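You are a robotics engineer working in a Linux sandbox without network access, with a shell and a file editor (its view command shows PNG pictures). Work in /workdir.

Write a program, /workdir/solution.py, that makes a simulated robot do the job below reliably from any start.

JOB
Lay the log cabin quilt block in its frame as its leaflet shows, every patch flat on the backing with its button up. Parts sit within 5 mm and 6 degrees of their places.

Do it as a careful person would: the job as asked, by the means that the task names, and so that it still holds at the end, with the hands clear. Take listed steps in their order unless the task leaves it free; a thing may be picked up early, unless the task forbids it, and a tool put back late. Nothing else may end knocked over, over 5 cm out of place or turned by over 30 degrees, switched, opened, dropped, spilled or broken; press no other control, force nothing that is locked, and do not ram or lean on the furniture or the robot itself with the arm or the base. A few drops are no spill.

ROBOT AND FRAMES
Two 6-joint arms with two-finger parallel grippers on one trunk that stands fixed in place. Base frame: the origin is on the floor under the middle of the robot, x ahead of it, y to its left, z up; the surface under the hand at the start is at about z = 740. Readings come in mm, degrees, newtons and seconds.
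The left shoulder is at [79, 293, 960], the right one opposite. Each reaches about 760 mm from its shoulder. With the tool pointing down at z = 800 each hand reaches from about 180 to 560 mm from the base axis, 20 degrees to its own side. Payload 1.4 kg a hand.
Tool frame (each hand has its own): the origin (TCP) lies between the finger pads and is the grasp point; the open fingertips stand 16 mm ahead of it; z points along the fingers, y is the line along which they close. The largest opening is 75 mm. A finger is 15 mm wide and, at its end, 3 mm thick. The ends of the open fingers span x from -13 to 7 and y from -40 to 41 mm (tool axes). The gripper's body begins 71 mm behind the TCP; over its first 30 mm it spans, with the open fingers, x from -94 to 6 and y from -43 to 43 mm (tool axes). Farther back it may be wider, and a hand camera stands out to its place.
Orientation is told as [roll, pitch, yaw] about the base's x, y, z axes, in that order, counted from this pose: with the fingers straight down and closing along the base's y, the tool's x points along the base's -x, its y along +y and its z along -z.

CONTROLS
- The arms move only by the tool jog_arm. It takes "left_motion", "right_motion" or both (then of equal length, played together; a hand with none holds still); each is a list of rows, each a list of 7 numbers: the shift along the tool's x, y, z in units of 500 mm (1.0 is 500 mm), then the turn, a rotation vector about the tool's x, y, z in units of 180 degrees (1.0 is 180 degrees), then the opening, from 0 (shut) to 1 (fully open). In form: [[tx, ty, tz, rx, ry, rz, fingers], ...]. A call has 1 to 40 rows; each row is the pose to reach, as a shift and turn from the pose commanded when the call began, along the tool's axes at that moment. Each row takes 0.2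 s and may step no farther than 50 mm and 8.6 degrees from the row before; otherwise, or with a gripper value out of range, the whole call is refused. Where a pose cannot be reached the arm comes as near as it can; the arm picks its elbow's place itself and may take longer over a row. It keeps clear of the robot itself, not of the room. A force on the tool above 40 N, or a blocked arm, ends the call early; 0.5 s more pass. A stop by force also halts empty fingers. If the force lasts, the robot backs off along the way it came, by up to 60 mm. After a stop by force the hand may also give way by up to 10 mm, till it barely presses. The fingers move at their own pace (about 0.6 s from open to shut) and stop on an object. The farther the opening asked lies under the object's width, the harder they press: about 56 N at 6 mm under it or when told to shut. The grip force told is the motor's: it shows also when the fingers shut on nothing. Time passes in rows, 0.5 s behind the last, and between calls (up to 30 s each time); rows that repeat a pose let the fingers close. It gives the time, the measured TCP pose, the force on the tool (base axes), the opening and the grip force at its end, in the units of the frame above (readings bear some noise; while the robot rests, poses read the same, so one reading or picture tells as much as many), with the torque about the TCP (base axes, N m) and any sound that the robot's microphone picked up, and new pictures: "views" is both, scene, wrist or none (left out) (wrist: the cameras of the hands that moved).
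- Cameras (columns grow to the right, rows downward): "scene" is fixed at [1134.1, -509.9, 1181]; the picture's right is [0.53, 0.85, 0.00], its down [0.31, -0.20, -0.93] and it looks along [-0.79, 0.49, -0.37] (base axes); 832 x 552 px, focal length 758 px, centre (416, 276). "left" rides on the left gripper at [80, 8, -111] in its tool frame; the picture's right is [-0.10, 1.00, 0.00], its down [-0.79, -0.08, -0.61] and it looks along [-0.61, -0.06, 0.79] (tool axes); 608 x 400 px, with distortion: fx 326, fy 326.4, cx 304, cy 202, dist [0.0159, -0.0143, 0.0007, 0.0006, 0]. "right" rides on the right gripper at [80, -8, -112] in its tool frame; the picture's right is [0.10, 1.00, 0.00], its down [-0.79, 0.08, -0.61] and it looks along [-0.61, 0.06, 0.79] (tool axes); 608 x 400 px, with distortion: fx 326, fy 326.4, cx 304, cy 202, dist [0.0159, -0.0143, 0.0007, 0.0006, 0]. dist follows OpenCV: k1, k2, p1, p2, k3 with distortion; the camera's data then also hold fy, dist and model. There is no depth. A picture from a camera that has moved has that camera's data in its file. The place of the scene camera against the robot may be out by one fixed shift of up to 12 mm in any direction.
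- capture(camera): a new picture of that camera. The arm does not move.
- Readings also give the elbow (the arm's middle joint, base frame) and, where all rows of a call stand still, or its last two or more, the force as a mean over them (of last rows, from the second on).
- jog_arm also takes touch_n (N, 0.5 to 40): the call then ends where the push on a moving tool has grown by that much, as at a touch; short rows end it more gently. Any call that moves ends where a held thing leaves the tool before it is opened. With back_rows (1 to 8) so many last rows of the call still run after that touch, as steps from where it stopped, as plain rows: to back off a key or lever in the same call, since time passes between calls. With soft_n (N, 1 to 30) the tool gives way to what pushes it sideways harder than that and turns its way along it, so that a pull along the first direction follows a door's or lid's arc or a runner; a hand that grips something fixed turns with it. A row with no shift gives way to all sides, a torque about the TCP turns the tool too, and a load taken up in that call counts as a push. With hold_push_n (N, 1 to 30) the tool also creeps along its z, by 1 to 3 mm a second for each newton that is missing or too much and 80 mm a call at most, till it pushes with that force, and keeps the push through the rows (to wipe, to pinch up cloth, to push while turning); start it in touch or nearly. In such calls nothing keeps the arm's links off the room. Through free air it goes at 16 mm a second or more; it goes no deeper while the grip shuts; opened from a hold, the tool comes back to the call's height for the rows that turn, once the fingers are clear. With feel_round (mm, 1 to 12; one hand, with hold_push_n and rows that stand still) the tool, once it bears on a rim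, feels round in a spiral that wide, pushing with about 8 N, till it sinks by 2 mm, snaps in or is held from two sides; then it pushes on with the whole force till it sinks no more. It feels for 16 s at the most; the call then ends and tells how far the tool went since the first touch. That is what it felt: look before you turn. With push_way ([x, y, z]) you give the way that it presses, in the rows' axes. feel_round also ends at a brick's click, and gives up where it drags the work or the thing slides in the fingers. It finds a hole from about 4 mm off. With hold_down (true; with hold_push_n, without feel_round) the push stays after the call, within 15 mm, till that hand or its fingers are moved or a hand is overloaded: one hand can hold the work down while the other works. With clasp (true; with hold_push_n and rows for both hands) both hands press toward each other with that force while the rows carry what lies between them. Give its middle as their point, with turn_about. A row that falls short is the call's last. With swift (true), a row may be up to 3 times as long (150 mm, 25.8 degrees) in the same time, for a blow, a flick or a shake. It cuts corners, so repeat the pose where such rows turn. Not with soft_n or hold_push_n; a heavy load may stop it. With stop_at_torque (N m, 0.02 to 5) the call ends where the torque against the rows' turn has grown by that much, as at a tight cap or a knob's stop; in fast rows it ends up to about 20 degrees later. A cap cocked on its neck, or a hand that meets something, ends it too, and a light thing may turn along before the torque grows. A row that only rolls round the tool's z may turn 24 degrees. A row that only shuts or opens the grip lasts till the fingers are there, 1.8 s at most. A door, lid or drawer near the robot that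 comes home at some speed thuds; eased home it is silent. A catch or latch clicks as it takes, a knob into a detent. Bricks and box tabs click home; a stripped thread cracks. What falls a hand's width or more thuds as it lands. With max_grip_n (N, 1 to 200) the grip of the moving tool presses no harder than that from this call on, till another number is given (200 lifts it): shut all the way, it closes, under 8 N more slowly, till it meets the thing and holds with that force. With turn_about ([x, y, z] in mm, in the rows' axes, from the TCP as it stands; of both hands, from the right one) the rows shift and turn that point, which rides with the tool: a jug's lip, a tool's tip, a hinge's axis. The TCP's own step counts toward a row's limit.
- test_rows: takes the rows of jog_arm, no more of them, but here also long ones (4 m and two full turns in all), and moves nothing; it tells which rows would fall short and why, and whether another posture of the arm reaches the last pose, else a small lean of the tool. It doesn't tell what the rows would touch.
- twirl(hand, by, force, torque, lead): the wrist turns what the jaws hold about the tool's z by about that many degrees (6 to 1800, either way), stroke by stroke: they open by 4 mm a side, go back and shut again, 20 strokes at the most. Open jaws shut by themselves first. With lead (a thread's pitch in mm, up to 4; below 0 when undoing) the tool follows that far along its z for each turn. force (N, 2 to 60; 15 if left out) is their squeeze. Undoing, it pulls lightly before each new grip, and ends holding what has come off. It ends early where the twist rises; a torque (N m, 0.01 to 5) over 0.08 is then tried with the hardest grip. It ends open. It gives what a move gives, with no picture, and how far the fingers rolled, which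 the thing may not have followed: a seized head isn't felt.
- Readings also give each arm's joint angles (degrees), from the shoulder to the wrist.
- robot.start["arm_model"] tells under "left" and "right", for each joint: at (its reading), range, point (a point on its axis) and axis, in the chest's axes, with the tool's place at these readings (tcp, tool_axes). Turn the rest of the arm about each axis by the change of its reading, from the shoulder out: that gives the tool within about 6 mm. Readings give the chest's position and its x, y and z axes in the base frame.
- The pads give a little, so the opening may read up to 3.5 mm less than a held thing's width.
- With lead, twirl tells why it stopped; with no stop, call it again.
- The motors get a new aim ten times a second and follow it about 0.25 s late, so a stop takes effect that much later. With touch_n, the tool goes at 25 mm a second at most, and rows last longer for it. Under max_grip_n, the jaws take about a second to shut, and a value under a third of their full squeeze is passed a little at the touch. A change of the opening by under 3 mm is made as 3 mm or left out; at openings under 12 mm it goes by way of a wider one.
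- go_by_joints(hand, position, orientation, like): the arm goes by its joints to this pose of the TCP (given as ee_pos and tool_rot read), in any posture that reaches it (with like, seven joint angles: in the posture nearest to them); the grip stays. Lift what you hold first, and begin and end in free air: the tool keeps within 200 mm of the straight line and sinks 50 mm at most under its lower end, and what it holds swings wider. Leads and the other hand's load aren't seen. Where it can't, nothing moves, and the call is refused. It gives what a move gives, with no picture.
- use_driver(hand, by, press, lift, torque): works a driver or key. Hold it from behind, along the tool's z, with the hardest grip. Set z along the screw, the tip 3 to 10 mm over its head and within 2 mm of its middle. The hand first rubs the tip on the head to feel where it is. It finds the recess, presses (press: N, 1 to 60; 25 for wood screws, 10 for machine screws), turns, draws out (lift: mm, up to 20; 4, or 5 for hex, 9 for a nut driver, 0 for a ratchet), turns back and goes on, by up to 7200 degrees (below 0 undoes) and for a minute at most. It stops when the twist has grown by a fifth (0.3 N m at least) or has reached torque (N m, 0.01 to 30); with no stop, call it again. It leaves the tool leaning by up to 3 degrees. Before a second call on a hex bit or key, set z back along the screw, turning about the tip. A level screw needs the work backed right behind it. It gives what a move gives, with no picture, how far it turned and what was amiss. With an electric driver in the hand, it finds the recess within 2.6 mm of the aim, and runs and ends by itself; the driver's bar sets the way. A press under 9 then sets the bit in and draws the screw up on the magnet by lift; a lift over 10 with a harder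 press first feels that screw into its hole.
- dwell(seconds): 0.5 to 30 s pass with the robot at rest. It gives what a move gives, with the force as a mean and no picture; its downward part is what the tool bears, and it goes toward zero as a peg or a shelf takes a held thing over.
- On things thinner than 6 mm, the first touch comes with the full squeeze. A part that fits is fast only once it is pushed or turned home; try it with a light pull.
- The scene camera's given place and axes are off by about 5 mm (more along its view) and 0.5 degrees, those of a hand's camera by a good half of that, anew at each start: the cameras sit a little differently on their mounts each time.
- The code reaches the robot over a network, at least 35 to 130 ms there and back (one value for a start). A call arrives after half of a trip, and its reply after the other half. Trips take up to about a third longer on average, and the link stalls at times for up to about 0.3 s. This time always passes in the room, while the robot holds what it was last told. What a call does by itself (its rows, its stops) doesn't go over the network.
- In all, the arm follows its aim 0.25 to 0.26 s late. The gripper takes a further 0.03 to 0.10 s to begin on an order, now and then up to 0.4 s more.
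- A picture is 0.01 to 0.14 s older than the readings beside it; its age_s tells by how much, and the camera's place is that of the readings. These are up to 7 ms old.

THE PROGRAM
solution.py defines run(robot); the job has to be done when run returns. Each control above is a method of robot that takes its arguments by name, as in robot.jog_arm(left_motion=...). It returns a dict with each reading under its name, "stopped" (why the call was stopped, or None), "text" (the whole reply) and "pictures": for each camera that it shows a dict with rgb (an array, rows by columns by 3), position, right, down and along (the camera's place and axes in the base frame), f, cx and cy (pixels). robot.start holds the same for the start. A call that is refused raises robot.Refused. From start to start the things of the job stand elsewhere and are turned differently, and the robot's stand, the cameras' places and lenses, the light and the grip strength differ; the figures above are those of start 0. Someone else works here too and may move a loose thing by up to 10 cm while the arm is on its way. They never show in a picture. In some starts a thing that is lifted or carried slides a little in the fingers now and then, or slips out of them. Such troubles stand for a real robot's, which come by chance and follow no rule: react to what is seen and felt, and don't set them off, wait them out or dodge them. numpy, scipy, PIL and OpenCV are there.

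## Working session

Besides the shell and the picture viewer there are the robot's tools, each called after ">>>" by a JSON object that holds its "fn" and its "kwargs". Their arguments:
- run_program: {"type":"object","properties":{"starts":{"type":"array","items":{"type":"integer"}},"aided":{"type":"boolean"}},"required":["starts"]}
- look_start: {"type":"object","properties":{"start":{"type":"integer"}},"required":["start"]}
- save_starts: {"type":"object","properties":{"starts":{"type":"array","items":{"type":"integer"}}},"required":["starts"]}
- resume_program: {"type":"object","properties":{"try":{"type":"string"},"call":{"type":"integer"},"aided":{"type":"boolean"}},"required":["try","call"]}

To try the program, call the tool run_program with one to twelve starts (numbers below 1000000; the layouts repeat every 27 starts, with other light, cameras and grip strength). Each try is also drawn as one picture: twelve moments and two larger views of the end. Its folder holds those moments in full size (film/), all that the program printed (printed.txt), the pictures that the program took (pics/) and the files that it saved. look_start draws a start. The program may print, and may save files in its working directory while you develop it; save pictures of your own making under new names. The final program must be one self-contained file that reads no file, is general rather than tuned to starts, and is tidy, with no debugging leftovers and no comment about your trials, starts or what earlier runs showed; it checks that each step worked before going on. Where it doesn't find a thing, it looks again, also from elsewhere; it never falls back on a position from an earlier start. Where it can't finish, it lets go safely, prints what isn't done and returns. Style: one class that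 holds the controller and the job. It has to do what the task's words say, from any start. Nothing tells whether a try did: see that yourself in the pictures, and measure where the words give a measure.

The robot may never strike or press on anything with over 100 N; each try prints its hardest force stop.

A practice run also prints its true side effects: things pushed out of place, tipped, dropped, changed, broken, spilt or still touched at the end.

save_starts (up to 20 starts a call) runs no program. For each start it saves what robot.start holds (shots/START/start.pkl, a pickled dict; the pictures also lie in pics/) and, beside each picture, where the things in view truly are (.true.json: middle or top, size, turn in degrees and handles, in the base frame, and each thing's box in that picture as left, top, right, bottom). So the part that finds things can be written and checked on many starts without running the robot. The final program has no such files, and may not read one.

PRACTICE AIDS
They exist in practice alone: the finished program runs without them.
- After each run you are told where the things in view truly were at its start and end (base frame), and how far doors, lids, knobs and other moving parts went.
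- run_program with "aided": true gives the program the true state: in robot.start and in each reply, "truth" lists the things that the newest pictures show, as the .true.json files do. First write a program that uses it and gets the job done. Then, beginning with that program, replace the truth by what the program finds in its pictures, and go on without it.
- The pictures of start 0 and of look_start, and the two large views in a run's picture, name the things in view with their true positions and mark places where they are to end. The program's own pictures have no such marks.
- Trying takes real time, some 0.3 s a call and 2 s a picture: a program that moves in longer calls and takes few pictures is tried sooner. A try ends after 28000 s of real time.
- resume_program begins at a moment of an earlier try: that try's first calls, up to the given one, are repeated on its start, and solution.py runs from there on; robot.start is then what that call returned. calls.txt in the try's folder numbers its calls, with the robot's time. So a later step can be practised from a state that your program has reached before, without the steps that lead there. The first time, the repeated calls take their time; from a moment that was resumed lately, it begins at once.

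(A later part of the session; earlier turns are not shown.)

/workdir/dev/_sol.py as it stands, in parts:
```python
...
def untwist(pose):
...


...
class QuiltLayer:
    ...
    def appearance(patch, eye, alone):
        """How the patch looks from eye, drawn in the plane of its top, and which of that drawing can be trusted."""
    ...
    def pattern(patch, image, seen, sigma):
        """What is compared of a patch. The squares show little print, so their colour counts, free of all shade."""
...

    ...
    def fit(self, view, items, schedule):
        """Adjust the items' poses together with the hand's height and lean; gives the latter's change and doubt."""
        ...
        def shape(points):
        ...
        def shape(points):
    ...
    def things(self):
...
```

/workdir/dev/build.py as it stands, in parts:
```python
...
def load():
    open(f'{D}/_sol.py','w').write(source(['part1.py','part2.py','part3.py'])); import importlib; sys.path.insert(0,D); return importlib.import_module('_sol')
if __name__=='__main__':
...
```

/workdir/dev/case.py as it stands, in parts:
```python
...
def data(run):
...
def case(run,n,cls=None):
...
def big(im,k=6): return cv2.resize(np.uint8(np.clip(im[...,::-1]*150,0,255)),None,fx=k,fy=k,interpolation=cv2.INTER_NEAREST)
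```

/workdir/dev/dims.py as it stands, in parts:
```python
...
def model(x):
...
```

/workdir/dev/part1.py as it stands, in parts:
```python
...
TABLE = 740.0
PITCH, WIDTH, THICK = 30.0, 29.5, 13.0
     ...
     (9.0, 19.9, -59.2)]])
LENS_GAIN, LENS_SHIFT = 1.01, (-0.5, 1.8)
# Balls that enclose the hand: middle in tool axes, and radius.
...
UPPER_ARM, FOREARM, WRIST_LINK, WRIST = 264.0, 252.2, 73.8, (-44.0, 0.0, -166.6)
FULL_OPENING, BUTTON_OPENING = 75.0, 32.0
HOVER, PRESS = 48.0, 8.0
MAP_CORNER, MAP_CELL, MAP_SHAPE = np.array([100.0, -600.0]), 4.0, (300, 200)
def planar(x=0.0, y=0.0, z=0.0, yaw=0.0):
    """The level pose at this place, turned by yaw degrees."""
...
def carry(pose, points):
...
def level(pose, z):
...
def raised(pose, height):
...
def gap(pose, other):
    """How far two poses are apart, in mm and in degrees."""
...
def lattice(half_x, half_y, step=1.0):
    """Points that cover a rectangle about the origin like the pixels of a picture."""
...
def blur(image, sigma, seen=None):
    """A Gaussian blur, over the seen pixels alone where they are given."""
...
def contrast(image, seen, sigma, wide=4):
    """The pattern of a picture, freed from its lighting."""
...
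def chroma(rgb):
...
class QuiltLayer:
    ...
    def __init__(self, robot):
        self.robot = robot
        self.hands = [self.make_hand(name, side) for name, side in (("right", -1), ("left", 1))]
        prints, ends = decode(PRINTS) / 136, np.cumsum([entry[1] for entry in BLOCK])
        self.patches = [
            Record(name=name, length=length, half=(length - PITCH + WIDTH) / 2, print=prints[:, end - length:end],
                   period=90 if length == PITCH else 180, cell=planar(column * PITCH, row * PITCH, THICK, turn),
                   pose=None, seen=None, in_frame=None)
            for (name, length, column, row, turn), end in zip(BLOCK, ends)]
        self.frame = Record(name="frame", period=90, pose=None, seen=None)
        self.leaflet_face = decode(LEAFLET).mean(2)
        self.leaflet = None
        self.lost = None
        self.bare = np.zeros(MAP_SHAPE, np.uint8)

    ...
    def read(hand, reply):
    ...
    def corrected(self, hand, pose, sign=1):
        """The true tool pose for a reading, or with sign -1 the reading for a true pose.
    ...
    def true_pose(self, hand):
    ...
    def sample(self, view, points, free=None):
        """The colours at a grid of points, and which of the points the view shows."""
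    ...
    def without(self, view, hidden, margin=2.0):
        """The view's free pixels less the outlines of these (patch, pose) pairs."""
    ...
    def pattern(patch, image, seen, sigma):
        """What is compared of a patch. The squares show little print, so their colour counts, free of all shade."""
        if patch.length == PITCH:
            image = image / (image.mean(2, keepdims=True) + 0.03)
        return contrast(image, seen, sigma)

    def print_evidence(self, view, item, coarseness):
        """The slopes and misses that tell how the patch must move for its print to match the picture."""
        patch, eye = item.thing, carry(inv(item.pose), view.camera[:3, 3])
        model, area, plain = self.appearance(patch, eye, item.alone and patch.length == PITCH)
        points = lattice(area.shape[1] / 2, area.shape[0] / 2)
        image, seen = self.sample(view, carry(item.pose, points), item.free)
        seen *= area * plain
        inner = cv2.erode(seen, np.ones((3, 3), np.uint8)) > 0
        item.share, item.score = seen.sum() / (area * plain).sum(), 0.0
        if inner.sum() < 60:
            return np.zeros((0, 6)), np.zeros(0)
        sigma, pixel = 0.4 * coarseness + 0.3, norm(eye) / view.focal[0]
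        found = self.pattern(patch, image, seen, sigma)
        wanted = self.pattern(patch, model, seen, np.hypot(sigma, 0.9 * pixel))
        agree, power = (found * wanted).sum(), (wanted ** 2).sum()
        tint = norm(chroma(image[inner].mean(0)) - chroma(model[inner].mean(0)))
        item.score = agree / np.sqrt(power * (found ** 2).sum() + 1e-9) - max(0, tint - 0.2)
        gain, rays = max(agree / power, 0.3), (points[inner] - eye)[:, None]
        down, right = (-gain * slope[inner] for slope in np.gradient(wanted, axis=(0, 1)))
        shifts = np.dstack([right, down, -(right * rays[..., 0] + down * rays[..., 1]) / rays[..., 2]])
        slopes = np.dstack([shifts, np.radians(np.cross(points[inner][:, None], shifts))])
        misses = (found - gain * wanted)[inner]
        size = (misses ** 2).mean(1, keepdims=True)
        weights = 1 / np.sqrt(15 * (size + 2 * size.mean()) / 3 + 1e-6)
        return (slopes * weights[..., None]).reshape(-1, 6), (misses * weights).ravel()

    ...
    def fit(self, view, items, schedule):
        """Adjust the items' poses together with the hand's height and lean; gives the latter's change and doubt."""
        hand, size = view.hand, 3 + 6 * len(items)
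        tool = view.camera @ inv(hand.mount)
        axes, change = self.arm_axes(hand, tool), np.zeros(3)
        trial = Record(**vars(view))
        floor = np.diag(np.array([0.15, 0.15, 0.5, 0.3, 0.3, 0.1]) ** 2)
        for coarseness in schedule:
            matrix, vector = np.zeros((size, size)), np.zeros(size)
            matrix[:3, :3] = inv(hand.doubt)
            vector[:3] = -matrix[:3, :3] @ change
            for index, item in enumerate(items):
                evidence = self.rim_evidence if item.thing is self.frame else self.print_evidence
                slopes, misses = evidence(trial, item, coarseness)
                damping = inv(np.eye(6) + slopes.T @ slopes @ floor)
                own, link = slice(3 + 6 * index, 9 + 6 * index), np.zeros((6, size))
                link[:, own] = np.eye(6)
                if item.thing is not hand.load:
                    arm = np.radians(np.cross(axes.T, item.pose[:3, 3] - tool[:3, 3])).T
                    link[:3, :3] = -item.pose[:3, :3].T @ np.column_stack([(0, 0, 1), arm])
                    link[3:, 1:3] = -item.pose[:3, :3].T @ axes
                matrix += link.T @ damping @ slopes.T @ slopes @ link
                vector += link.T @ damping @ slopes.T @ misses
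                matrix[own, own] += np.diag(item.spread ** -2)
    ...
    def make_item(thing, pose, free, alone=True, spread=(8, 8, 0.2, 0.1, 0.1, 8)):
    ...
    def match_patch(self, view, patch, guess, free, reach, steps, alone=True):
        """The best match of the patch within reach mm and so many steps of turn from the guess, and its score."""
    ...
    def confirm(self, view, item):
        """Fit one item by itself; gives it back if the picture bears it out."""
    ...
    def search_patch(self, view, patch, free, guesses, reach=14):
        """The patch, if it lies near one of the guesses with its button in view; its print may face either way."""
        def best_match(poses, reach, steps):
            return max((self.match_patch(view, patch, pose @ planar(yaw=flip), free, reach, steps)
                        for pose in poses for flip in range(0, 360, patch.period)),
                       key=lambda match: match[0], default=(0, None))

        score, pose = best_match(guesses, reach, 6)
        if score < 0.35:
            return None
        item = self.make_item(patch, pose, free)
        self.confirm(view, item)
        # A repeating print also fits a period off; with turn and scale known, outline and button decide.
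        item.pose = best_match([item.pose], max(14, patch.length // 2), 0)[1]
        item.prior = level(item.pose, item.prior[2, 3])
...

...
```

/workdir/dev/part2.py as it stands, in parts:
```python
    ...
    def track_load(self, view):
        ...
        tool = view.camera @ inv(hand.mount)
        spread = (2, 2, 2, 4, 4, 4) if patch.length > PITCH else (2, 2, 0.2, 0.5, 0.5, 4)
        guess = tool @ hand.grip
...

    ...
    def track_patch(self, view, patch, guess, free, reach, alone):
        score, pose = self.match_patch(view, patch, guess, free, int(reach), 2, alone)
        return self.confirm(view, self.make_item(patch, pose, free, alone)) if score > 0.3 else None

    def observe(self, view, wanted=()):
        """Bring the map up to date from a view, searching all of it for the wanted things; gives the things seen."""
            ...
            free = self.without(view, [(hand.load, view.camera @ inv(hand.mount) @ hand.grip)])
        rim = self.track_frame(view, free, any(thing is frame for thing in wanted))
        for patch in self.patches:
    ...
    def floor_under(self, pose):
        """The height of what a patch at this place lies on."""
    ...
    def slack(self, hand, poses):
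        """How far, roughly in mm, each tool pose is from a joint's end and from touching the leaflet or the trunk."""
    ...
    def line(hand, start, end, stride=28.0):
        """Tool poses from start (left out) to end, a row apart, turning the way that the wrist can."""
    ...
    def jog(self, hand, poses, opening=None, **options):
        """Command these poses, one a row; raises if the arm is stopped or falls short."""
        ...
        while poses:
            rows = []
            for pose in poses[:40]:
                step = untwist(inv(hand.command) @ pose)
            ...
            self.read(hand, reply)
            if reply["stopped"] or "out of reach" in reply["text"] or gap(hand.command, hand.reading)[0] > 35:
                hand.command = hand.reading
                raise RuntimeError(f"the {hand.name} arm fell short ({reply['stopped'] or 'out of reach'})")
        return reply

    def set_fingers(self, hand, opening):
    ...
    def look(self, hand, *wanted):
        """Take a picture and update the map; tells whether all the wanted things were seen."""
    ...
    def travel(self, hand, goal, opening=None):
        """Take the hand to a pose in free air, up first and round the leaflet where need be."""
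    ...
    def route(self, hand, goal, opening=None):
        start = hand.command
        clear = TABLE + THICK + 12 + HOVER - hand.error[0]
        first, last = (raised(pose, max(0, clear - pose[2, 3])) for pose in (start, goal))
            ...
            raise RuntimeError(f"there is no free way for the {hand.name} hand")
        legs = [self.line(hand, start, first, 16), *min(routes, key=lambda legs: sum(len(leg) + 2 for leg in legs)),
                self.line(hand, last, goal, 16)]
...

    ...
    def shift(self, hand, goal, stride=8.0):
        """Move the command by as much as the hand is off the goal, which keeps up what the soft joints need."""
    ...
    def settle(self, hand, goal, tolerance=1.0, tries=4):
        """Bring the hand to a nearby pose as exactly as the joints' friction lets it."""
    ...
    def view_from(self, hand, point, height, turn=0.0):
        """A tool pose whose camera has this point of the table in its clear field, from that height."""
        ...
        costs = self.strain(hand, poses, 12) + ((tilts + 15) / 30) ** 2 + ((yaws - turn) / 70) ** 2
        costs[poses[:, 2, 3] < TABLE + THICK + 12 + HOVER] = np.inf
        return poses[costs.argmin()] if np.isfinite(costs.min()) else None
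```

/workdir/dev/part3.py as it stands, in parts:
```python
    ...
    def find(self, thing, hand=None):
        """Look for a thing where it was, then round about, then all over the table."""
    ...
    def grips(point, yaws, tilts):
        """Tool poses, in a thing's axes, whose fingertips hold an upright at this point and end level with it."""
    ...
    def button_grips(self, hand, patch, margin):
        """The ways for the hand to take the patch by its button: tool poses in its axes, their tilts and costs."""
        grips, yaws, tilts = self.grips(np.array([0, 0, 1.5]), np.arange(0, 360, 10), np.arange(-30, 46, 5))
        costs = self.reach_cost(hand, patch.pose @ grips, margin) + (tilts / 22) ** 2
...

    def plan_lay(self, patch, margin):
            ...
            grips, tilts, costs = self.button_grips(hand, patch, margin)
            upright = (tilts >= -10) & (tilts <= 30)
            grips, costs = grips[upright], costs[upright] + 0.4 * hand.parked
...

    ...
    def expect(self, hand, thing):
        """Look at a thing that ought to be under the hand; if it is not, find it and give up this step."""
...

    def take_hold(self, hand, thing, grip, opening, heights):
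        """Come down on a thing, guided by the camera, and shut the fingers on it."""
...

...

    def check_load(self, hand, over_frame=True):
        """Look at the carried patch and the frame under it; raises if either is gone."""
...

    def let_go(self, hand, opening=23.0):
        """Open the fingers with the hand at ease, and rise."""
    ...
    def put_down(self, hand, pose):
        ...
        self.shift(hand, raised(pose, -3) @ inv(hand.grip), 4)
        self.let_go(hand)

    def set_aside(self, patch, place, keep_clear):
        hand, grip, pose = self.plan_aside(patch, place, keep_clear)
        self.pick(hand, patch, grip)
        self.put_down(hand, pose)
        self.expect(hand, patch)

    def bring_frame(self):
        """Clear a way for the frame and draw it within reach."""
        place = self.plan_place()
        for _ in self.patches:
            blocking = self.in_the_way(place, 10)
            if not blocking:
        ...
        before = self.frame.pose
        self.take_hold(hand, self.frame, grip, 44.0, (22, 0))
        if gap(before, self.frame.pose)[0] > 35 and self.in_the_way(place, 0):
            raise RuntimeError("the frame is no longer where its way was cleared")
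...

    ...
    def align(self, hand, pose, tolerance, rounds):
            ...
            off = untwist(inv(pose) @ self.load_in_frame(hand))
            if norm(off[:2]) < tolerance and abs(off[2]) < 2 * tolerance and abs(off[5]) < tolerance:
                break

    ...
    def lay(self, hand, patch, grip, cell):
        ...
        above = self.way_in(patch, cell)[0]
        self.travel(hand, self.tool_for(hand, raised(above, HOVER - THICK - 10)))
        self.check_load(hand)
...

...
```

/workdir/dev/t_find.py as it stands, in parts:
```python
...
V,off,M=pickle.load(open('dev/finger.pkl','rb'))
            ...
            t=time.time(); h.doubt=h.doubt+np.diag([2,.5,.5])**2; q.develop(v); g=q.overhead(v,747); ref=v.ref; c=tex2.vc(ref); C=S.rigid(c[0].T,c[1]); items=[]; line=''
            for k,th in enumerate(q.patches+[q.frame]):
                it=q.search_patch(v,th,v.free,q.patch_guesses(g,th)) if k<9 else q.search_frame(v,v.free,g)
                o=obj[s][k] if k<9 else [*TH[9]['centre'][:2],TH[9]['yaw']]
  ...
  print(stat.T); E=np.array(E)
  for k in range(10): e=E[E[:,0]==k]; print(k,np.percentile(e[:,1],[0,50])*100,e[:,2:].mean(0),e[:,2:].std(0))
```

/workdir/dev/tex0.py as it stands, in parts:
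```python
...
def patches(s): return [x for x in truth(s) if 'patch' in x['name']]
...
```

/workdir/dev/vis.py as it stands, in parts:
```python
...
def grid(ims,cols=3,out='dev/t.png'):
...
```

View /workdir/dev/t.png

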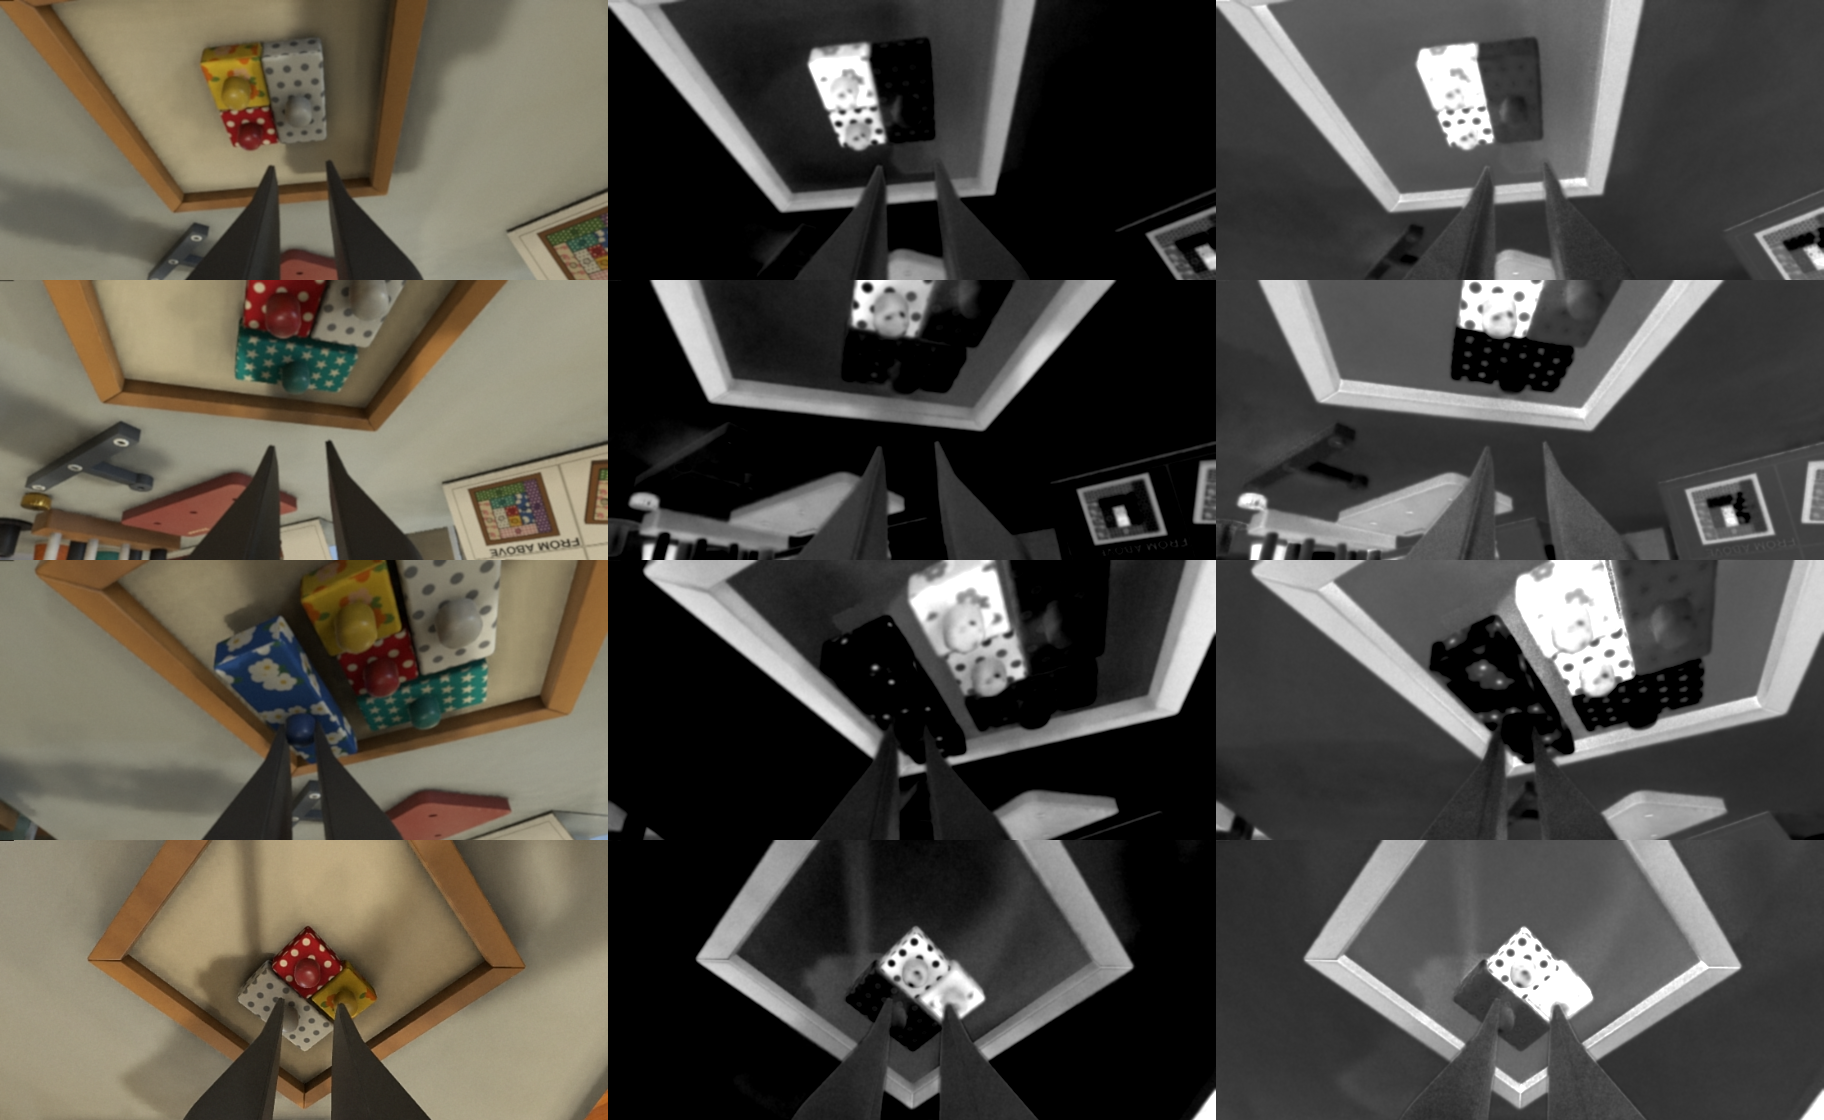

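```bash
cd /workdir/dev; python - <<'EOF'
def sub(f,*pairs):
    s=open(f).read()
    for a,b in pairs:
        assert s.count(a)==1,(f,a,s.count(a)); s=s.replace(a,b)
    open(f,'w').write(s)
open('ed.py','w').write('''def sub(f,*pairs):
    f='/workdir/dev/'+f; s=open(f).read()
    for a,b in pairs:
        assert s.count(a)==1,(f,a,s.count(a)); s=s.replace(a,b)
    open(f,'w').write(s)
def cut(f,a,b,new):
    f='/workdir/dev/'+f; s=open(f).read(); assert s.count(a)==1,(a,s.count(a)); i=s.index(a); j=s.index(b,i+1) if b else len(s); open(f,'w').write(s[:i]+new+s[j:])
''')
from ed import *
sub('part1.py',("FULL_OPENING, BUTTON_OPENING = 75.0, 32.0","FULL_OPENING, BUTTON_OPENING = 75.0, 24.0"),
 ("HOVER, PRESS = 48.0, 8.0","HOVER, PRESS, CARRYING_HEIGHT = 54.0, 8.0, TABLE + 84"),
 ("        floor = np.diag(np.array([0.15, 0.15, 0.5, 0.3, 0.3, 0.1]) ** 2)\n",""),
 ("                damping = inv(np.eye(6) + slopes.T @ slopes @ floor)\n",
  "                damping = inv(np.eye(6) + slopes.T @ slopes * item.thing.blur ** 2)\n"),
 ("                   pose=None, seen=None, in_frame=None)","                   blur=SQUARE_BLUR if length == PITCH else BLUR, pose=None, seen=None, in_frame=None)"),
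 ('Record(name="frame", period=90, pose=None','Record(name="frame", period=90, blur=BLUR, pose=None'),
 ("LENS_GAIN, LENS_SHIFT","# The least doubt that one picture leaves about a pose, in mm and degrees.\nBLUR, SQUARE_BLUR = np.array([0.15, 0.15, 0.5, 0.3, 0.3, 0.1]), np.array([0.3, 0.3, 2.5, 2.0, 2.0, 0.8])\nLENS_GAIN, LENS_SHIFT"),
 )
sub('part2.py',("(2, 2, 0.2, 0.5, 0.5, 4)","(2, 2, 0.5, 0.5, 0.5, 1.5)"),
 ("""        return self.confirm(view, self.make_item(patch, pose, free, alone)) if score > 0.3 else None
""","""        item = self.make_item(patch, pose, free, alone)
        item.prior = level(pose, patch.pose[2, 3])
        return self.confirm(view, item) if score > 0.3 else None
"""),
 ("""            if reply["stopped"] or "out of reach" in reply["text"] or gap(hand.command, hand.reading)[0] > 35:
                hand.command = hand.reading
                raise RuntimeError(f"the {hand.name} arm fell short ({reply['stopped'] or 'out of reach'})")
""","""            if reply["stopped"] or "out of reach" in reply["text"]:
                hand.command = hand.reading
                raise RuntimeError(f"the {hand.name} arm fell short ({reply['stopped'] or 'out of reach'})")
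            if gap(hand.command, hand.reading)[0] > 28 and gap(hand.command, hand.reading)[0] > lag + 2:
                raise RuntimeError(f"the {hand.name} arm is held back")
"""),
 ("            rows = []\n            for pose in poses[:40]:","            rows, lag = [], gap(hand.command, hand.reading)[0]\n            for pose in poses[:40]:"),
 ("clear = TABLE + THICK + 12 + HOVER - hand.error[0]","clear = CARRYING_HEIGHT - hand.error[0]"),
 ("legs = [self.line(hand, start, first, 16), *min(","legs = [self.line(hand, start, first, 16), [first], *min("),
 ("costs[poses[:, 2, 3] < TABLE + THICK + 12 + HOVER]","costs[poses[:, 2, 3] < CARRYING_HEIGHT]"),
 )
cut('part3.py',"    def take_hold","    def check_load",'''    def approach(self, hand, thing, grip, opening, heights):
        """Come down over a thing by these heights, guided by the camera."""
        self.travel(hand, raised(thing.pose @ grip, HOVER), opening)
        self.expect(hand, thing)
        for height in heights:
            for _ in range(3):
                goal = raised(thing.pose @ grip, height)
                if self.slack(hand, self.corrected(hand, goal, -1)) < -1:
                    raise RuntimeError(f"the {thing.name} is out of this grip's reach")
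                rise = self.true_pose(hand)[2, 3] - goal[2, 3]
                if norm((self.true_pose(hand) - goal)[:2, 3]) > 4 and rise > 8:
                    self.shift(hand, raised(goal, rise), 16)
                self.settle(hand, goal, 1.5, 3)
                seen = self.look(hand, thing)
                if not seen or norm((self.true_pose(hand) - thing.pose @ grip)[:2, 3]) < 1.5 + height / 8:
                    break

    def shut_on(self, hand, thing):
        self.set_fingers(hand, 0.0)
        if not 8 < hand.opening < 19:
            self.lost = thing
            raise RuntimeError(f"the fingers missed the {thing.name}")

    def pick(self, hand, patch, grip):
        """Rest the fingertips on the patch, take it by its button and lift it."""
        self.approach(hand, patch, grip, BUTTON_OPENING, (22, 8))
        self.shift(hand, raised(patch.pose @ grip, -4), 4)
        self.shut_on(hand, patch)
        tool = self.true_pose(hand)
        hand.load, hand.origin = patch, patch.pose
        hand.grip = inv(tool) @ raised(patch.pose, (tool - patch.pose @ grip)[2, 3])
        hand.grip[1, 3] += -1 - carry(hand.grip, (0, 0, 5))[1]
        patch.in_frame = None
        self.jog(hand, self.line(hand, hand.command, raised(hand.reading, HOVER + 4), 10))
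        self.check_load(hand, False)

''')
sub('part3.py',("self.grips(np.array([0, 0, 1.5])","self.grips(np.array([0, 0, 1.0])"),
 ("        self.take_hold(hand, self.frame, grip, 44.0, (22, 0))\n","        self.approach(hand, self.frame, grip, 44.0, (22, 0))\n        self.shut_on(hand, self.frame)\n"),
 ("upright = (tilts >= -10) & (tilts <= 30)","upright = (tilts >= -10) & (tilts <= 20)"),
 ("abs(off[5]) < tolerance:","abs(off[5]) < tolerance * 50 / hand.load.half:"),
 ("raised(above, HOVER - THICK - 10)","raised(above, 24)"),
 ("        self.let_go(hand)\n        self.look(hand, self.frame, patch)\n",'''        self.let_go(hand)
        self.inspect(hand)

    def inspect(self, hand):
        """Look at the block from above, and from elsewhere for any patch that does not show."""
        laid = [patch for patch in self.patches if patch.in_frame is not None]
        pose = self.view_from(hand, self.frame.pose[:2, 3], 220)
        if pose is not None:
            self.travel(hand, pose, FULL_OPENING)
        self.look(hand, self.frame, *laid)
        for patch in [patch for patch in laid if patch.seen is not hand.looked]:
            self.find(patch)
'''),
 )
EOF
cd ..; (time python dev/t_plan.py 23) 2>&1 | head -3; sed -i 's/q.search_frame(v,v.free,g)/q.track_frame(v,v.free,True)/' dev/t_find.py; python dev/build.py debug.py; python dev/t_find.py > dev/t_find.out 2>&1 &
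```

```text
23 r0 r5 l20 l20 [bll0] r5 r5 l20 l20 [pul25] r0 743 2s

real	0m2.196s
1464 lines
```

>>> {"fn": "run_program", "kwargs": {"starts": [23], "aided": true}}

```text
start 23: the program ran to its end; ended at 545 s after 312 calls; force stops 0; side effects: none; picture: runs/012_start23/film.png
truly, at the start (base frame, mm): quilt block frame middle [397.0, -129.0, 749.0], turned 132.0 degrees; square patch middle [267.0, 60.0, 753.0], turned 173.0 degrees; square patch middle [562.0, -199.0, 753.0], turned -152.0 degrees; strip patch middle [469.0, 232.0, 753.0], turned -160.0 degrees; strip patch middle [580.0, 277.0, 753.0], turned -78.0 degrees; strip patch middle [334.0, 272.0, 753.0], turned 95.0 degrees; strip patch middle [417.0, 47.0, 753.0], turned -90.0 degrees; strip patch middle [596.0, 175.0, 753.0], turned -26.0 degrees; strip patch middle [472.0, 111.0, 753.0], turned 96.0 degrees; strip patch middle [575.0, 54.0, 753.0], turned -93.0 degrees; thread guide bar middle [458.0, -370.0, 746.0], turned -90.0 degrees; cone stand base middle [587.0, -385.0, 748.0], turned -90.0 degrees; mast thumb nut middle [445.0, -495.0, 747.0], turned -90.0 degrees; spool pin middle [490.0, -550.0, 796.0], turned -90.0 degrees; spool pin middle [535.0, -550.0, 796.0], turned -90.0 degrees
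truly, at the end (base frame, mm): quilt block frame middle [397.0, -129.0, 749.0], turned 132.0 degrees; square patch middle [396.0, -130.0, 761.0], turned 133.0 degrees; square patch middle [376.0, -108.0, 761.0], turned 42.0 degrees; strip patch middle [408.0, -99.0, 761.0], turned -137.0 degrees; strip patch middle [429.0, -141.0, 761.0], turned -47.0 degrees; strip patch middle [334.0, 272.0, 753.0], turned 95.0 degrees; strip patch middle [417.0, 47.0, 753.0], turned -90.0 degrees; strip patch middle [596.0, 175.0, 753.0], turned -26.0 degrees; strip patch middle [472.0, 111.0, 753.0], turned 96.0 degrees; strip patch middle [575.0, 54.0, 753.0], turned -93.0 degrees; quilt block leaflet middle [794.0, 89.0, 873.0], turned -88.0 degrees; thread guide bar middle [458.0, -370.0, 746.0], turned -90.0 degrees; spool pin middle [490.0, -550.0, 796.0], turned -90.0 degrees; mast thumb nut middle [445.0, -495.0, 747.0], turned -90.0 degrees; spool pin middle [535.0, -550.0, 796.0], turned -90.0 degrees; cone stand base middle [587.0, -385.0, 748.0], turned -90.0 degrees
    if self.step():
       ~~~~~~~~~^^
  File "solution.py", line 1247, in step
    self.lay(plan[0], patch, *plan[1:])
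    ~~~~~~~~^^^^^^^^^^^^^^^^^^^^^^^^^^^
  File "solution.py", line 1435, in lay
    super().lay(hand, patch, *a); s.block()
    ~~~~~~~~~~~^^^^^^^^^^^^^^^^^
  File "solution.py", line 1208, in lay
    self.inspect(hand)
    ~~~~~~~~~~~~^^^^^^
  File "solution.py", line 1218, in inspect
    self.find(patch)
    ~~~~~~~~~^^^^^^^
  File "solution.py", line 902, in find
    raise LookupError(f"the {thing.name} is nowhere to be seen")
LookupError: the yellow is nowhere to be seen

312 calls 474 s
```

```bash
cd /workdir; cat > dev/tr.sh <<'EOF'
#!/bin/bash
# usage: tr.sh RUN [grep-pattern] [from] [to]
cat /workdir/runs/$1*/trace.txt | awk -v a=${3:-0} -v b=${4:-99999} '($1+0>=a && $1+0<=b)' | grep -E "${2:-.}" | sed 's/look //; s/ [0-9.]*s$//; s/  */ /g; s/\[ /[/g' | cut -c1-${W:-170}
EOF
chmod +x dev/tr.sh; dev/tr.sh 012 . 30 275 | sed 's/ e\[[^]]*\]//' | head -75; tail -22 dev/t_find.out | cut -c1-200
```

```text
30 l [258 254 836] op75.0 bl blue@[-97.9 -11. 53.5]
30 MAP [('fr', 400, -129, 39), ('re', 262, 54, -100), ('ye', 567, -206, -62), ('wh', 463, 230, -68), ('te', 573, 279, 13), ('bl', 331, 272, -173), ('pi', 417, 44, 2), ('c
30 LAY red right tilt 0 yaw -10
33 r [261 53 827] op24.2 re,pi,gr red@[-6.4 -0.2 74.3]
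38 r [263 59 790] op24.2 re,pi,gr red@[-0.4 -0.9 37.5]
42 r [263 60 779] op24.2 re,pi,gr red@[1.4 -0.7 25.8]
46 r [262 60 824] op12.3 re,pi,gr held[1.4 -0.9 17.1] 
48 r [400 -130 827] op12.3 re,pi,fr held[1.1 -0.8 17.2] cell[1.7 -3.9 49.1 0.2 -0.4 0.2]
53 r [396 -128 798] op12.3 re,ye,pi,fr held[1.3 -0.9 17.2] cell[-0.4 0.4 19.5 -0.1 0. 0.1]
59 r [395 -129 781] op12.3 re,ye,fr held[2. -1.1 17.3] cell[-2. 0.5 2.3 0.1 0.4 0.4]
63 r [397 -128 782] op12.3 re,ye,pi,fr held[2.1 -1.1 17.3] cell[0.4 0.1 3.2 0. 0. 0.2]
63 PRESS 1
65 r [398 -127 780] op12.3 re,ye,pi,fr held[2.2 -1.1 17.3] cell[1.1 -0.1 1.8 0. -0.3 0.4]
70 r [396 -117 838] op75.0 re,ye,fr frame[393.2 -130.2] 39.2 red@[-5.6 -10.5 77.2]
70 block re[1.1 -0.1 0. ]
70 LAY yellow right tilt 5 yaw 150
73 r [558 -208 823] op23.9 ye yellow@[-1.1 6.4 70.5]
78 r [565 -204 794] op23.9 ye yellow@[-1.6 -1.6 41.2]
82 r [565 -202 780] op23.9 ye yellow@[-3.4 -1. 27.1]
86 r [565 -202 825] op12.5 ye held[-2.6 -0.5 17.4] 
89 r [369 -104 829] op12.5 ye,re,fr held[-2.5 -0.5 17.5] cell[0.2 8.4 50.6 0.9 0.1 -0.3]
94 r [372 -108 797] op12.5 ye,re,fr held[-2.4 -0.7 17.5] cell[-0.8 1.8 17.8 0.1 0.3 -0.8]
97 r [371 -105 799] op12.5 ye,re,fr held[-2.4 -0.7 17.6] cell[0.6 3.9 19.6 0.2 -0.1 -0.4]
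103 r [374 -108 784] op12.5 re,fr held[-2.4 -0.7 17.6] cell[1.3 1.6 4.9 -0. 0.1 0.3]
107 r [373 -110 782] op12.5 re,fr held[-2.4 -0.7 17.6] cell[-0.6 -0. 3.5 0.1 0.2 -0.1]
107 PRESS 1
109 r [374 -109 781] op12.5 re,fr held[-2.4 -0.7 17.6] cell[0.3 -0.1 2.5 -0.1 -0.2 -0.1]
109 PRESS 3
113 r [376 -109 782] op12.5 re,fr held[-2.4 -0.7 17.6] cell[1.8 -0.8 2.7 0.2 -0.1 0.1]
119 r [369 -107 797] op12.5 ye,re,fr held[-2.4 -0.7 17.6] cell[-1.6 4.6 18.2 0.1 0.4 -0.3]
123 r [370 -107 797] op12.5 ye,re,fr held[-2.5 -0.6 17.7] cell[-1.7 4.3 17.9 0.2 0.4 0.1]
127 r [372 -106 800] op12.5 ye,re,fr held[-2.7 -0.6 17.7] cell[0.9 3.7 21.1 -0.1 -0.2 -0.1]
133 r [373 -109 782] op12.5 re,fr held[-2.7 -0.6 17.7] cell[0.2 0.9 2.8 -0.1 0.1 0.2]
133 PRESS 1
135 r [373 -109 782] op12.5 re,fr held[-2.7 -0.6 17.7] cell[0. 1. 2.4 -0.2 -0.1 0.2]
140 r [394 -119 837] op75.0 re,fr
142 r [352 -110 893] op75.0 re,fr yellow@[-31.7 -8.8 129.2]
144 r [363 -94 846] op75.0 ye yellow@[-5. -10. 86.6]
144 block re[1.9 -1.5 -0. ] ye[-2.3 -1.7 -0.6]
144 LAY white left tilt 20 yaw -170
147 l [460 233 824] op24.1 wh,te,pi,cr white@[16.8 3.6 69.9]
152 l [466 232 791] op24.1 wh,te,cr white@[12. 1.8 36.4]
156 l [467 235 778] op24.1 wh,te,cr white@[5.7 -1.4 24.7]
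160 l [467 236 827] op12.3 wh,te,cr,gr held[4.3 -0.8 18.2] 
162 l [408 -94 823] op12.3 wh,re,ye,fr held[4.5 -1. 17.6] cell[10.5 7. 43.7 0.4 0.1 -4.6]
167 l [408 -101 796] op12.3 wh,re,ye,fr held[4.4 -1. 17.8] cell[3.9 0.2 16.1 -0.3 -1.1 -0.4]
171 l [410 -101 803] op12.3 wh,re,ye,fr held[4.5 -1. 17.8] cell[4.8 -0.3 23.2 -0. 0.2 0.1]
175 l [409 -100 797] op12.3 wh,re,ye,fr held[4.4 -1. 17.8] cell[6.1 -0.2 18. 0. -0. -0.4]
181 l [405 -104 782] op12.3 wh,re,ye,fr held[4.5 -1. 17.6] cell[2.2 -0.5 2.6 -0.1 0.1 0. ]
185 l [402 -105 783] op12.3 wh,re,ye,fr held[4.6 -0.9 17.5] cell[-0.8 0.8 3.8 0. -0.3 0.2]
189 l [404 -105 783] op12.3 wh,re,ye,fr held[4.5 -1. 17.6] cell[-1.4 -1.2 3.8 0.2 0.4 -0.4]
189 PRESS 1
191 l [405 -105 781] op12.3 wh,re,fr held[4.5 -0.9 17.6] cell[-1. -1.9 2.1 -0.1 0.5 -0.3]
196 l [349 -90 869] op75.0 re,ye,wh,fr
196 block re[-0.4 -2.1 0.9] ye[-1.2 -0.8 1.3] wh[-0.5 -3.1 0.1]
196 ASIDE teal
199 l [576 279 828] op24.1 te teal@[-9.9 -7. 74.2]
204 l [581 284 790] op24.1 te teal@[0.4 -1.2 37.1]
208 l [580 280 771] op24.1 te teal@[-0.1 -4.2 18.2]
212 l [580 279 776] op24.1 te teal@[-1.1 -3.9 22.6]
216 l [582 279 778] op24.1 te teal@[-2.5 -1.4 25.2]
220 l [582 280 823] op12.5 te held[-1.8 -1.5 18.2] 
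223 l [326 42 825] op12.5 te,pi held[-1.7 -1.5 18.1] 
230 l [324 42 823] op23.5 te,pi teal@[-8.8 -0. 69.6]
230 LAY teal right tilt 5 yaw -60
234 r [321 41 825] op24.1 te teal@[7.3 -6.6 71.6]
239 r [326 40 789] op24.1 te,pi teal@[1.3 -2.8 35.6]
243 r [327 42 778] op24.1 te,pi teal@[2. -0.2 24.9]
247 r [327 43 823] op12.5 te,pi held[2.1 -1. 17.9] 
250 r [428 -152 821] op12.5 te,re,wh,fr held[2. -1. 18.2] cell[-7.4 -5.5 41.3 0.8 0.2 4.2]
256 r [432 -147 797] op12.5 te,re,wh,fr held[2. -1. 18.3] cell[-1.6 -6.9 17.9 -0.1 0.5 -0. ]
259 r [433 -146 798] op12.5 te,re,wh,fr held[1.9 -1. 18.3] cell[-0.3 -6.4 18.9 0.1 0.3 -0. ]
265 r [429 -140 782] op12.5 te,re,wh,fr held[2. -1. 18.2] cell[0.2 0.6 2.5 -0.4 0.3 0.2]
265 PRESS 1
267 r [430 -141 780] op12.5 te,re,wh,fr held[2. -1. 18.2] cell[1.2 0.2 0.8 -0.3 0.2 0.2]
64 2.8 [2.8 1.7 1.5]  miss:green(0.7,222)
68 3.7 [4.5 1.1 1.2]  miss:red(1.0,307) miss:pink(0.6,230) BAD:purple [-7.4  2.7  0.2] 0.91 0.96
20 right mount [-3.   0.7  6.5] [-0.3  0.5  3.9] [106.2 100.   80.8]
81 3.1 [ 6.  -1.2 -3.3]  BAD:yellow [ 139.6 -594.4   38.6] 0.70 0.67 BAD:frame [-3.7 -2.7  0.3] 0.85 1.00
20 left mount [-6.1 -2.8  6. ] [-3.8 -2.3  2.5] [112.  100.   77.4]
86 3.7 [2.3 1.6 1.1]  miss:white(0.9,250)
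88 3.1 [3.7 0.8 0.6]  miss:white(1.0,279) miss:green(0.8,211)
91 2.7 [3.1 0.9 0.7]  miss:white(0.9,260) miss:blue(0.8,212)
[[ 9  9 27 16 25 23 12 18 23  3]
 [ 4  2  6  0  1  2  1  3  2  0]
 [ 0  5  1  0  0  1  0  2  2  5]
 [ 0  0  0  0  0  0  0  0  0  0]]
0 [56.9 96.2] [ 0.1  0.  -0.3  0.1 -0.  -0.5] [0.4 0.4 0.5 0.1 0.2 0.9]
1 [69.7 95.6] [ 0.4 -0.6 -0.3  0.1  0.   0.9] [0.7 0.8 0.3 0.2 0.  0.8]
2 [78.  96.7] [-0.2 -0.4 -0.  -0.   0.  -0. ] [0.5 0.8 0.2 0.1 0.1 0.1]
3 [90.6 97.5] [-0.6 -0.3  0.1 -0.  -0.  -0. ] [1.  0.5 0.2 0.1 0.2 0.1]
4 [95.7 98.2] [ 0.1 -0.  -0.2  0.   0.  -0. ] [0.3 0.2 0.3 0.2 0.1 0.1]
5 [88.6 94.1] [ 0.  -0.2 -0.1  0.1  0.   0. ] [0.3 0.2 0.4 0.2 0.2 0.1]
6 [84.1 90.1] [ 0.   0.  -0.1 -0.   0.   0. ] [0.1 0.1 0.2 0.2 0.1 0.1]
7 [96.9 98.8] [-0.  -0.  -0.1  0.1 -0.  -0. ] [0.1 0.1 0.2 0.1 0.1 0. ]
8 [90.2 97.9] [ 0.2 -0.2 -0.1  0.1 -0.  -0. ] [0.4 0.4 0.3 0.1 0.1 0. ]
9 [70.1 70.7] [ 0.5  0.8  1.1 -0.3  0.1 -0. ] [0.7 1.3 1.4 0.8 0.2 0.2]
```

```bash
cd /workdir/dev; python - <<'EOF'
from ed import *
cut('part1.py','''        """What is compared of a patch.''',"    def print_evidence",'''        """What is compared of a patch. The squares show little print, so their hue counts, free of all shade."""
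        if patch.length > PITCH:
            return contrast(image, seen, sigma)
        own = np.median(patch.print, (0, 1))
        off = norm(image / (image.sum(2, keepdims=True) + 0.02) - own / own.sum(), axis=2, keepdims=True)
        likeness = np.clip(1.35 - 1.7 * off / norm(own / own.sum() - 1 / 3), 0, 1).repeat(3, 2).astype(np.float32)
        return (blur(likeness, sigma, seen) - blur(likeness, 4, seen)) * seen[..., None]

''')
sub('part1.py',("""        tint = norm(chroma(image[inner].mean(0)) - chroma(model[inner].mean(0)))
        item.score = agree / np.sqrt(power * (found ** 2).sum() + 1e-9) - max(0, tint - 0.2)
""","""        tint = norm(chroma(image[inner].mean(0)) - chroma(model[inner].mean(0)))
        doubt = tint - 0.2 if patch.length > PITCH else 0.7 - agree / power
        item.score = agree / np.sqrt(power * (found ** 2).sum() + 1e-9) - max(0, doubt)
"""),
("""            return max((self.match_patch(view, patch, pose @ planar(yaw=flip), free, reach, steps)
""","""            return max((self.match_patch(view, patch, pose @ planar(yaw=flip), free, reach, steps, alone(pose))
"""),
("""        def best_match(poses, reach, steps):
""","""        def alone(pose):
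            return self.floor_under(pose) == TABLE

        def best_match(poses, reach, steps):
"""),
("        item = self.make_item(patch, pose, free)\n        self.confirm(view, item)","        item = self.make_item(patch, pose, free, alone(pose))\n        self.confirm(view, item)"))
sub('part2.py',("any(thing is frame for thing in wanted))","any(thing is frame or thing.in_frame is not None for thing in wanted))"))
EOF
cat > t_obs.py <<'EOF'
# re-run observe on logged looks; list things that are well in view but unseen
from case import *
import time
run=sys.argv[1]; lo,hi=(map(int,sys.argv[2:4]) if len(sys.argv)>2 else (0,9999)); tot={}
for n in sorted(data(run)[2]):
    if not lo<=n<=hi: continue
    q,h,v,w=case(run,n)
    for t in q.things(): t.blur=S.SQUARE_BLUR if getattr(t,'length',0)==30 else S.BLUR
    before={p.name:p.in_frame for p in q.patches}
    seen=q.observe(v,w); line=''
    free=q.without(v,[(h.load,v.camera@np.linalg.inv(h.mount)@h.grip)]) if h.load else v.free
    for p in q.patches:
        ok=any(p is x for x in seen)
        if p is h.load: vis=1
        elif p.pose is None or np.linalg.norm(p.pose[:3,3]-v.camera[:3,3])>260: continue
        else: vis=q.sample(v,S.carry(p.pose,S.lattice(p.half,14,3)),free)[1].mean()
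        if vis>.7: tot.setdefault(p.name,[0,0])[ok]+=1; line+='' if ok else f' miss:{p.name}{"*"*(p is h.load)}({vis:.1f})'
        if ok and before[p.name] is not None and p.in_frame is not None and S.gap(before[p.name],p.in_frame)[0]>2: line+=f' jump:{p.name}{(p.in_frame-p.cell)[:2,3]}'
    if any(x is q.frame for x in w) and not any(x is q.frame for x in seen): line+=' NOFRAME'
    if line: print(n,line)
print(tot)
EOF
python t_obs.py 012 30 312; cd ..; sed 's/for k,th in enumerate(q.patches+\[q.frame\]):/for k,th in list(enumerate(q.patches))[:2]:/; s/for k in range(10): e=/for k in range(2): e=/' dev/t_find.py > dev/t_find2.py; python dev/t_find2.py | grep -v mount | cut -c1-150
```

```text
42  miss:red(0.9)
46  miss:red*(1.0)
48  miss:red*(1.0)
53  miss:red*(1.0)
63  miss:red*(1.0)
103  miss:red(1.0)
109  miss:red(0.9)
113  miss:red(0.9)
133  miss:red(0.9)
135  miss:red(0.9)
162  miss:red(1.0) jump:yellow[-0.02 -5.59]
167  miss:red(1.0) jump:yellow[ 0.57 -6.82]
171  miss:red(1.0) miss:yellow(1.0)
175  miss:red(1.0) miss:yellow(1.0)
181  miss:red(0.9) miss:yellow(1.0)
185  miss:red(0.9) miss:yellow(0.9)
189  miss:red(0.9) miss:yellow(1.0)
191  miss:red(0.9) miss:yellow(1.0)
196  jump:yellow[-1.39 -0.12]
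256  miss:red(1.0)
259  miss:red(1.0)
265  miss:red(0.8) jump:white[-0.79  0.71]
267  miss:red(0.8)
281  miss:red(1.0)
{'blue': [0, 2], 'red': [23, 18], 'pink': [0, 8], 'yellow': [6, 29], 'white': [0, 22], 'teal': [0, 25]}
9 0.3 [-0.6  0.5  0.7]  BAD:yellow [ 2.2 -2.7  0.5] 0.94 1.00
16 0.5 [0.3 2.6 0.7]  miss:red(0.9,280)
20 0.7 [-1.4  1.6  2.1]  miss:red(1.0,221) BAD:yellow [105.6 316.9  -8.2] 0.87 0.63
22 0.5 [1.5 2.5 2. ]  BAD:yellow [ -1.7 -15.9  -0.2] 0.59 0.93
25 0.7 [ 3.   0.4 -1. ]  miss:yellow(0.9,249)
26 0.5 [ 2.6  0.3 -1.3]  BAD:red [ 3.5 -1.  -2.2] 0.69 0.55
27 0.7 [ 3.1  0.8 -1.1]  miss:red(1.0,219)
30 0.3 [ 4.5  0.7 -1.3]  miss:red(1.0,310)
62 0.5 [ 5.9 -0.4 -0.6]  miss:red(1.0,256) BAD:yellow [22.2 -2.6  3.5] 0.93 1.00
65 0.3 [ 7.6 -1.1 -0.2]  BAD:red [ 9.8 -6.5 -2.1] 0.71 1.00
68 0.5 [ 7.6 -1.1 -0.2]  miss:red(1.0,307)
75 0.6 [ 8.  -0.2 -2.6]  miss:red(1.0,240)
81 0.8 [ 7.2 -1.6 -2.4]  BAD:yellow [ 139.8 -593.    37.8] 0.90 0.63
[[ 5 10  0  0  0  0  0  0  0  0]
 [ 7  1  0  0  0  0  0  0  0  0]
 [ 2  5  0  0  0  0  0  0  0  0]
 [ 0  0  0  0  0  0  0  0  0  0]]
0 [72.9 85.4] [ 0.3 -0.3 -1.8  1.1  1.9 -0.4] [0.7 0.6 1.2 1.2 0.7 0.5]
1 [87.  94.5] [ 0.2 -0.5 -1.5  1.6  0.9  0.3] [0.9 0.9 1.9 1.3 1.1 0.7]
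```

```bash
cd /workdir/dev; cat > t1.py <<'EOF'
from case import *
ims=[]
for n,k in ((42,0),(46,0),(103,0),(162,0),(162,1),(175,1),(196,1),(256,0),(272,1),(82,1)):
    q,h,v,w=case('012',n); p=q.patches[k]; q.observe(v,w)
    g=v.camera@np.linalg.inv(h.mount)@h.grip if h.load is p else p.pose; alone=p.in_frame is None
    it=q.make_item(p,g,v.free,alone); q.fit(v,[it],(3,2,1.5,1,1))
    model,area,plain=q.appearance(p,S.carry(np.linalg.inv(it.pose),v.camera[:3,3]),alone)
    im,seen=q.sample(v,S.carry(it.pose,S.lattice(area.shape[1]/2,area.shape[0]/2)))
    m=seen*area*plain; own=np.median(p.print,(0,1)); med=np.median(im[18:40,18:40][m[18:40,18:40]>0],0)
    print(n,p.name,round(it.score,2),round(it.share,2),S.untwist(np.linalg.inv(g)@it.pose),own/own.sum(),med/med.sum())
    ims.append(np.vstack([big(im,3),big(model*(0.3+0.7*m[...,None]),3),big(.7+q.pattern(p,im,m,.7),3),big(.7+q.pattern(p,model,m,.8),3)]))
grid(ims,10,'/workdir/dev/t.png')
EOF
python t1.py
```

```text
42 red 0.54 0.69 [-0.19 -1.03 -0.    0.    0.    0.55] [0.58 0.21 0.21] [0.73 0.13 0.14]
46 red -0.07 0.63 [-2.35 -0.   -0.01 -0.    0.   -0.23] [0.58 0.21 0.21] [0.61 0.21 0.18]
103 red 0.72 1.0 [-0.57 -0.5  -0.01 -0.   -0.    0.51] [0.58 0.21 0.21] [0.7  0.14 0.16]
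162 red -0.0 1.0 [-0.05  1.66 -0.01 -0.    0.    2.77] [0.58 0.21 0.21] [0.66 0.17 0.17]
162 yellow -0.03 1.0 [ 4.18  1.15 -0.01  0.   -0.    0.37] [0.48 0.39 0.13] [0.49 0.38 0.13]
175 yellow 0.42 1.0 [ 7.33 -0.75 -0.02  0.   -0.   -1.27] [0.48 0.39 0.13] [0.48 0.38 0.14]
196 yellow 0.85 1.0 [ 0.03  0.02  0.   -0.    0.   -0.  ] [0.48 0.39 0.13] [0.49 0.39 0.12]
256 red 0.35 1.0 [-1.39  0.72 -0.02 -0.   -0.   -0.3 ] [0.58 0.21 0.21] [0.69 0.15 0.16]
272 yellow 0.94 1.0 [-0.02  0.03  0.   -0.   -0.    0.04] [0.48 0.39 0.13] [0.5 0.4 0.1]
82 yellow 0.85 0.68 [-0.08 -0.09 -0.    0.   -0.   -0.05] [0.48 0.39 0.13] [0.47 0.4  0.13]
```

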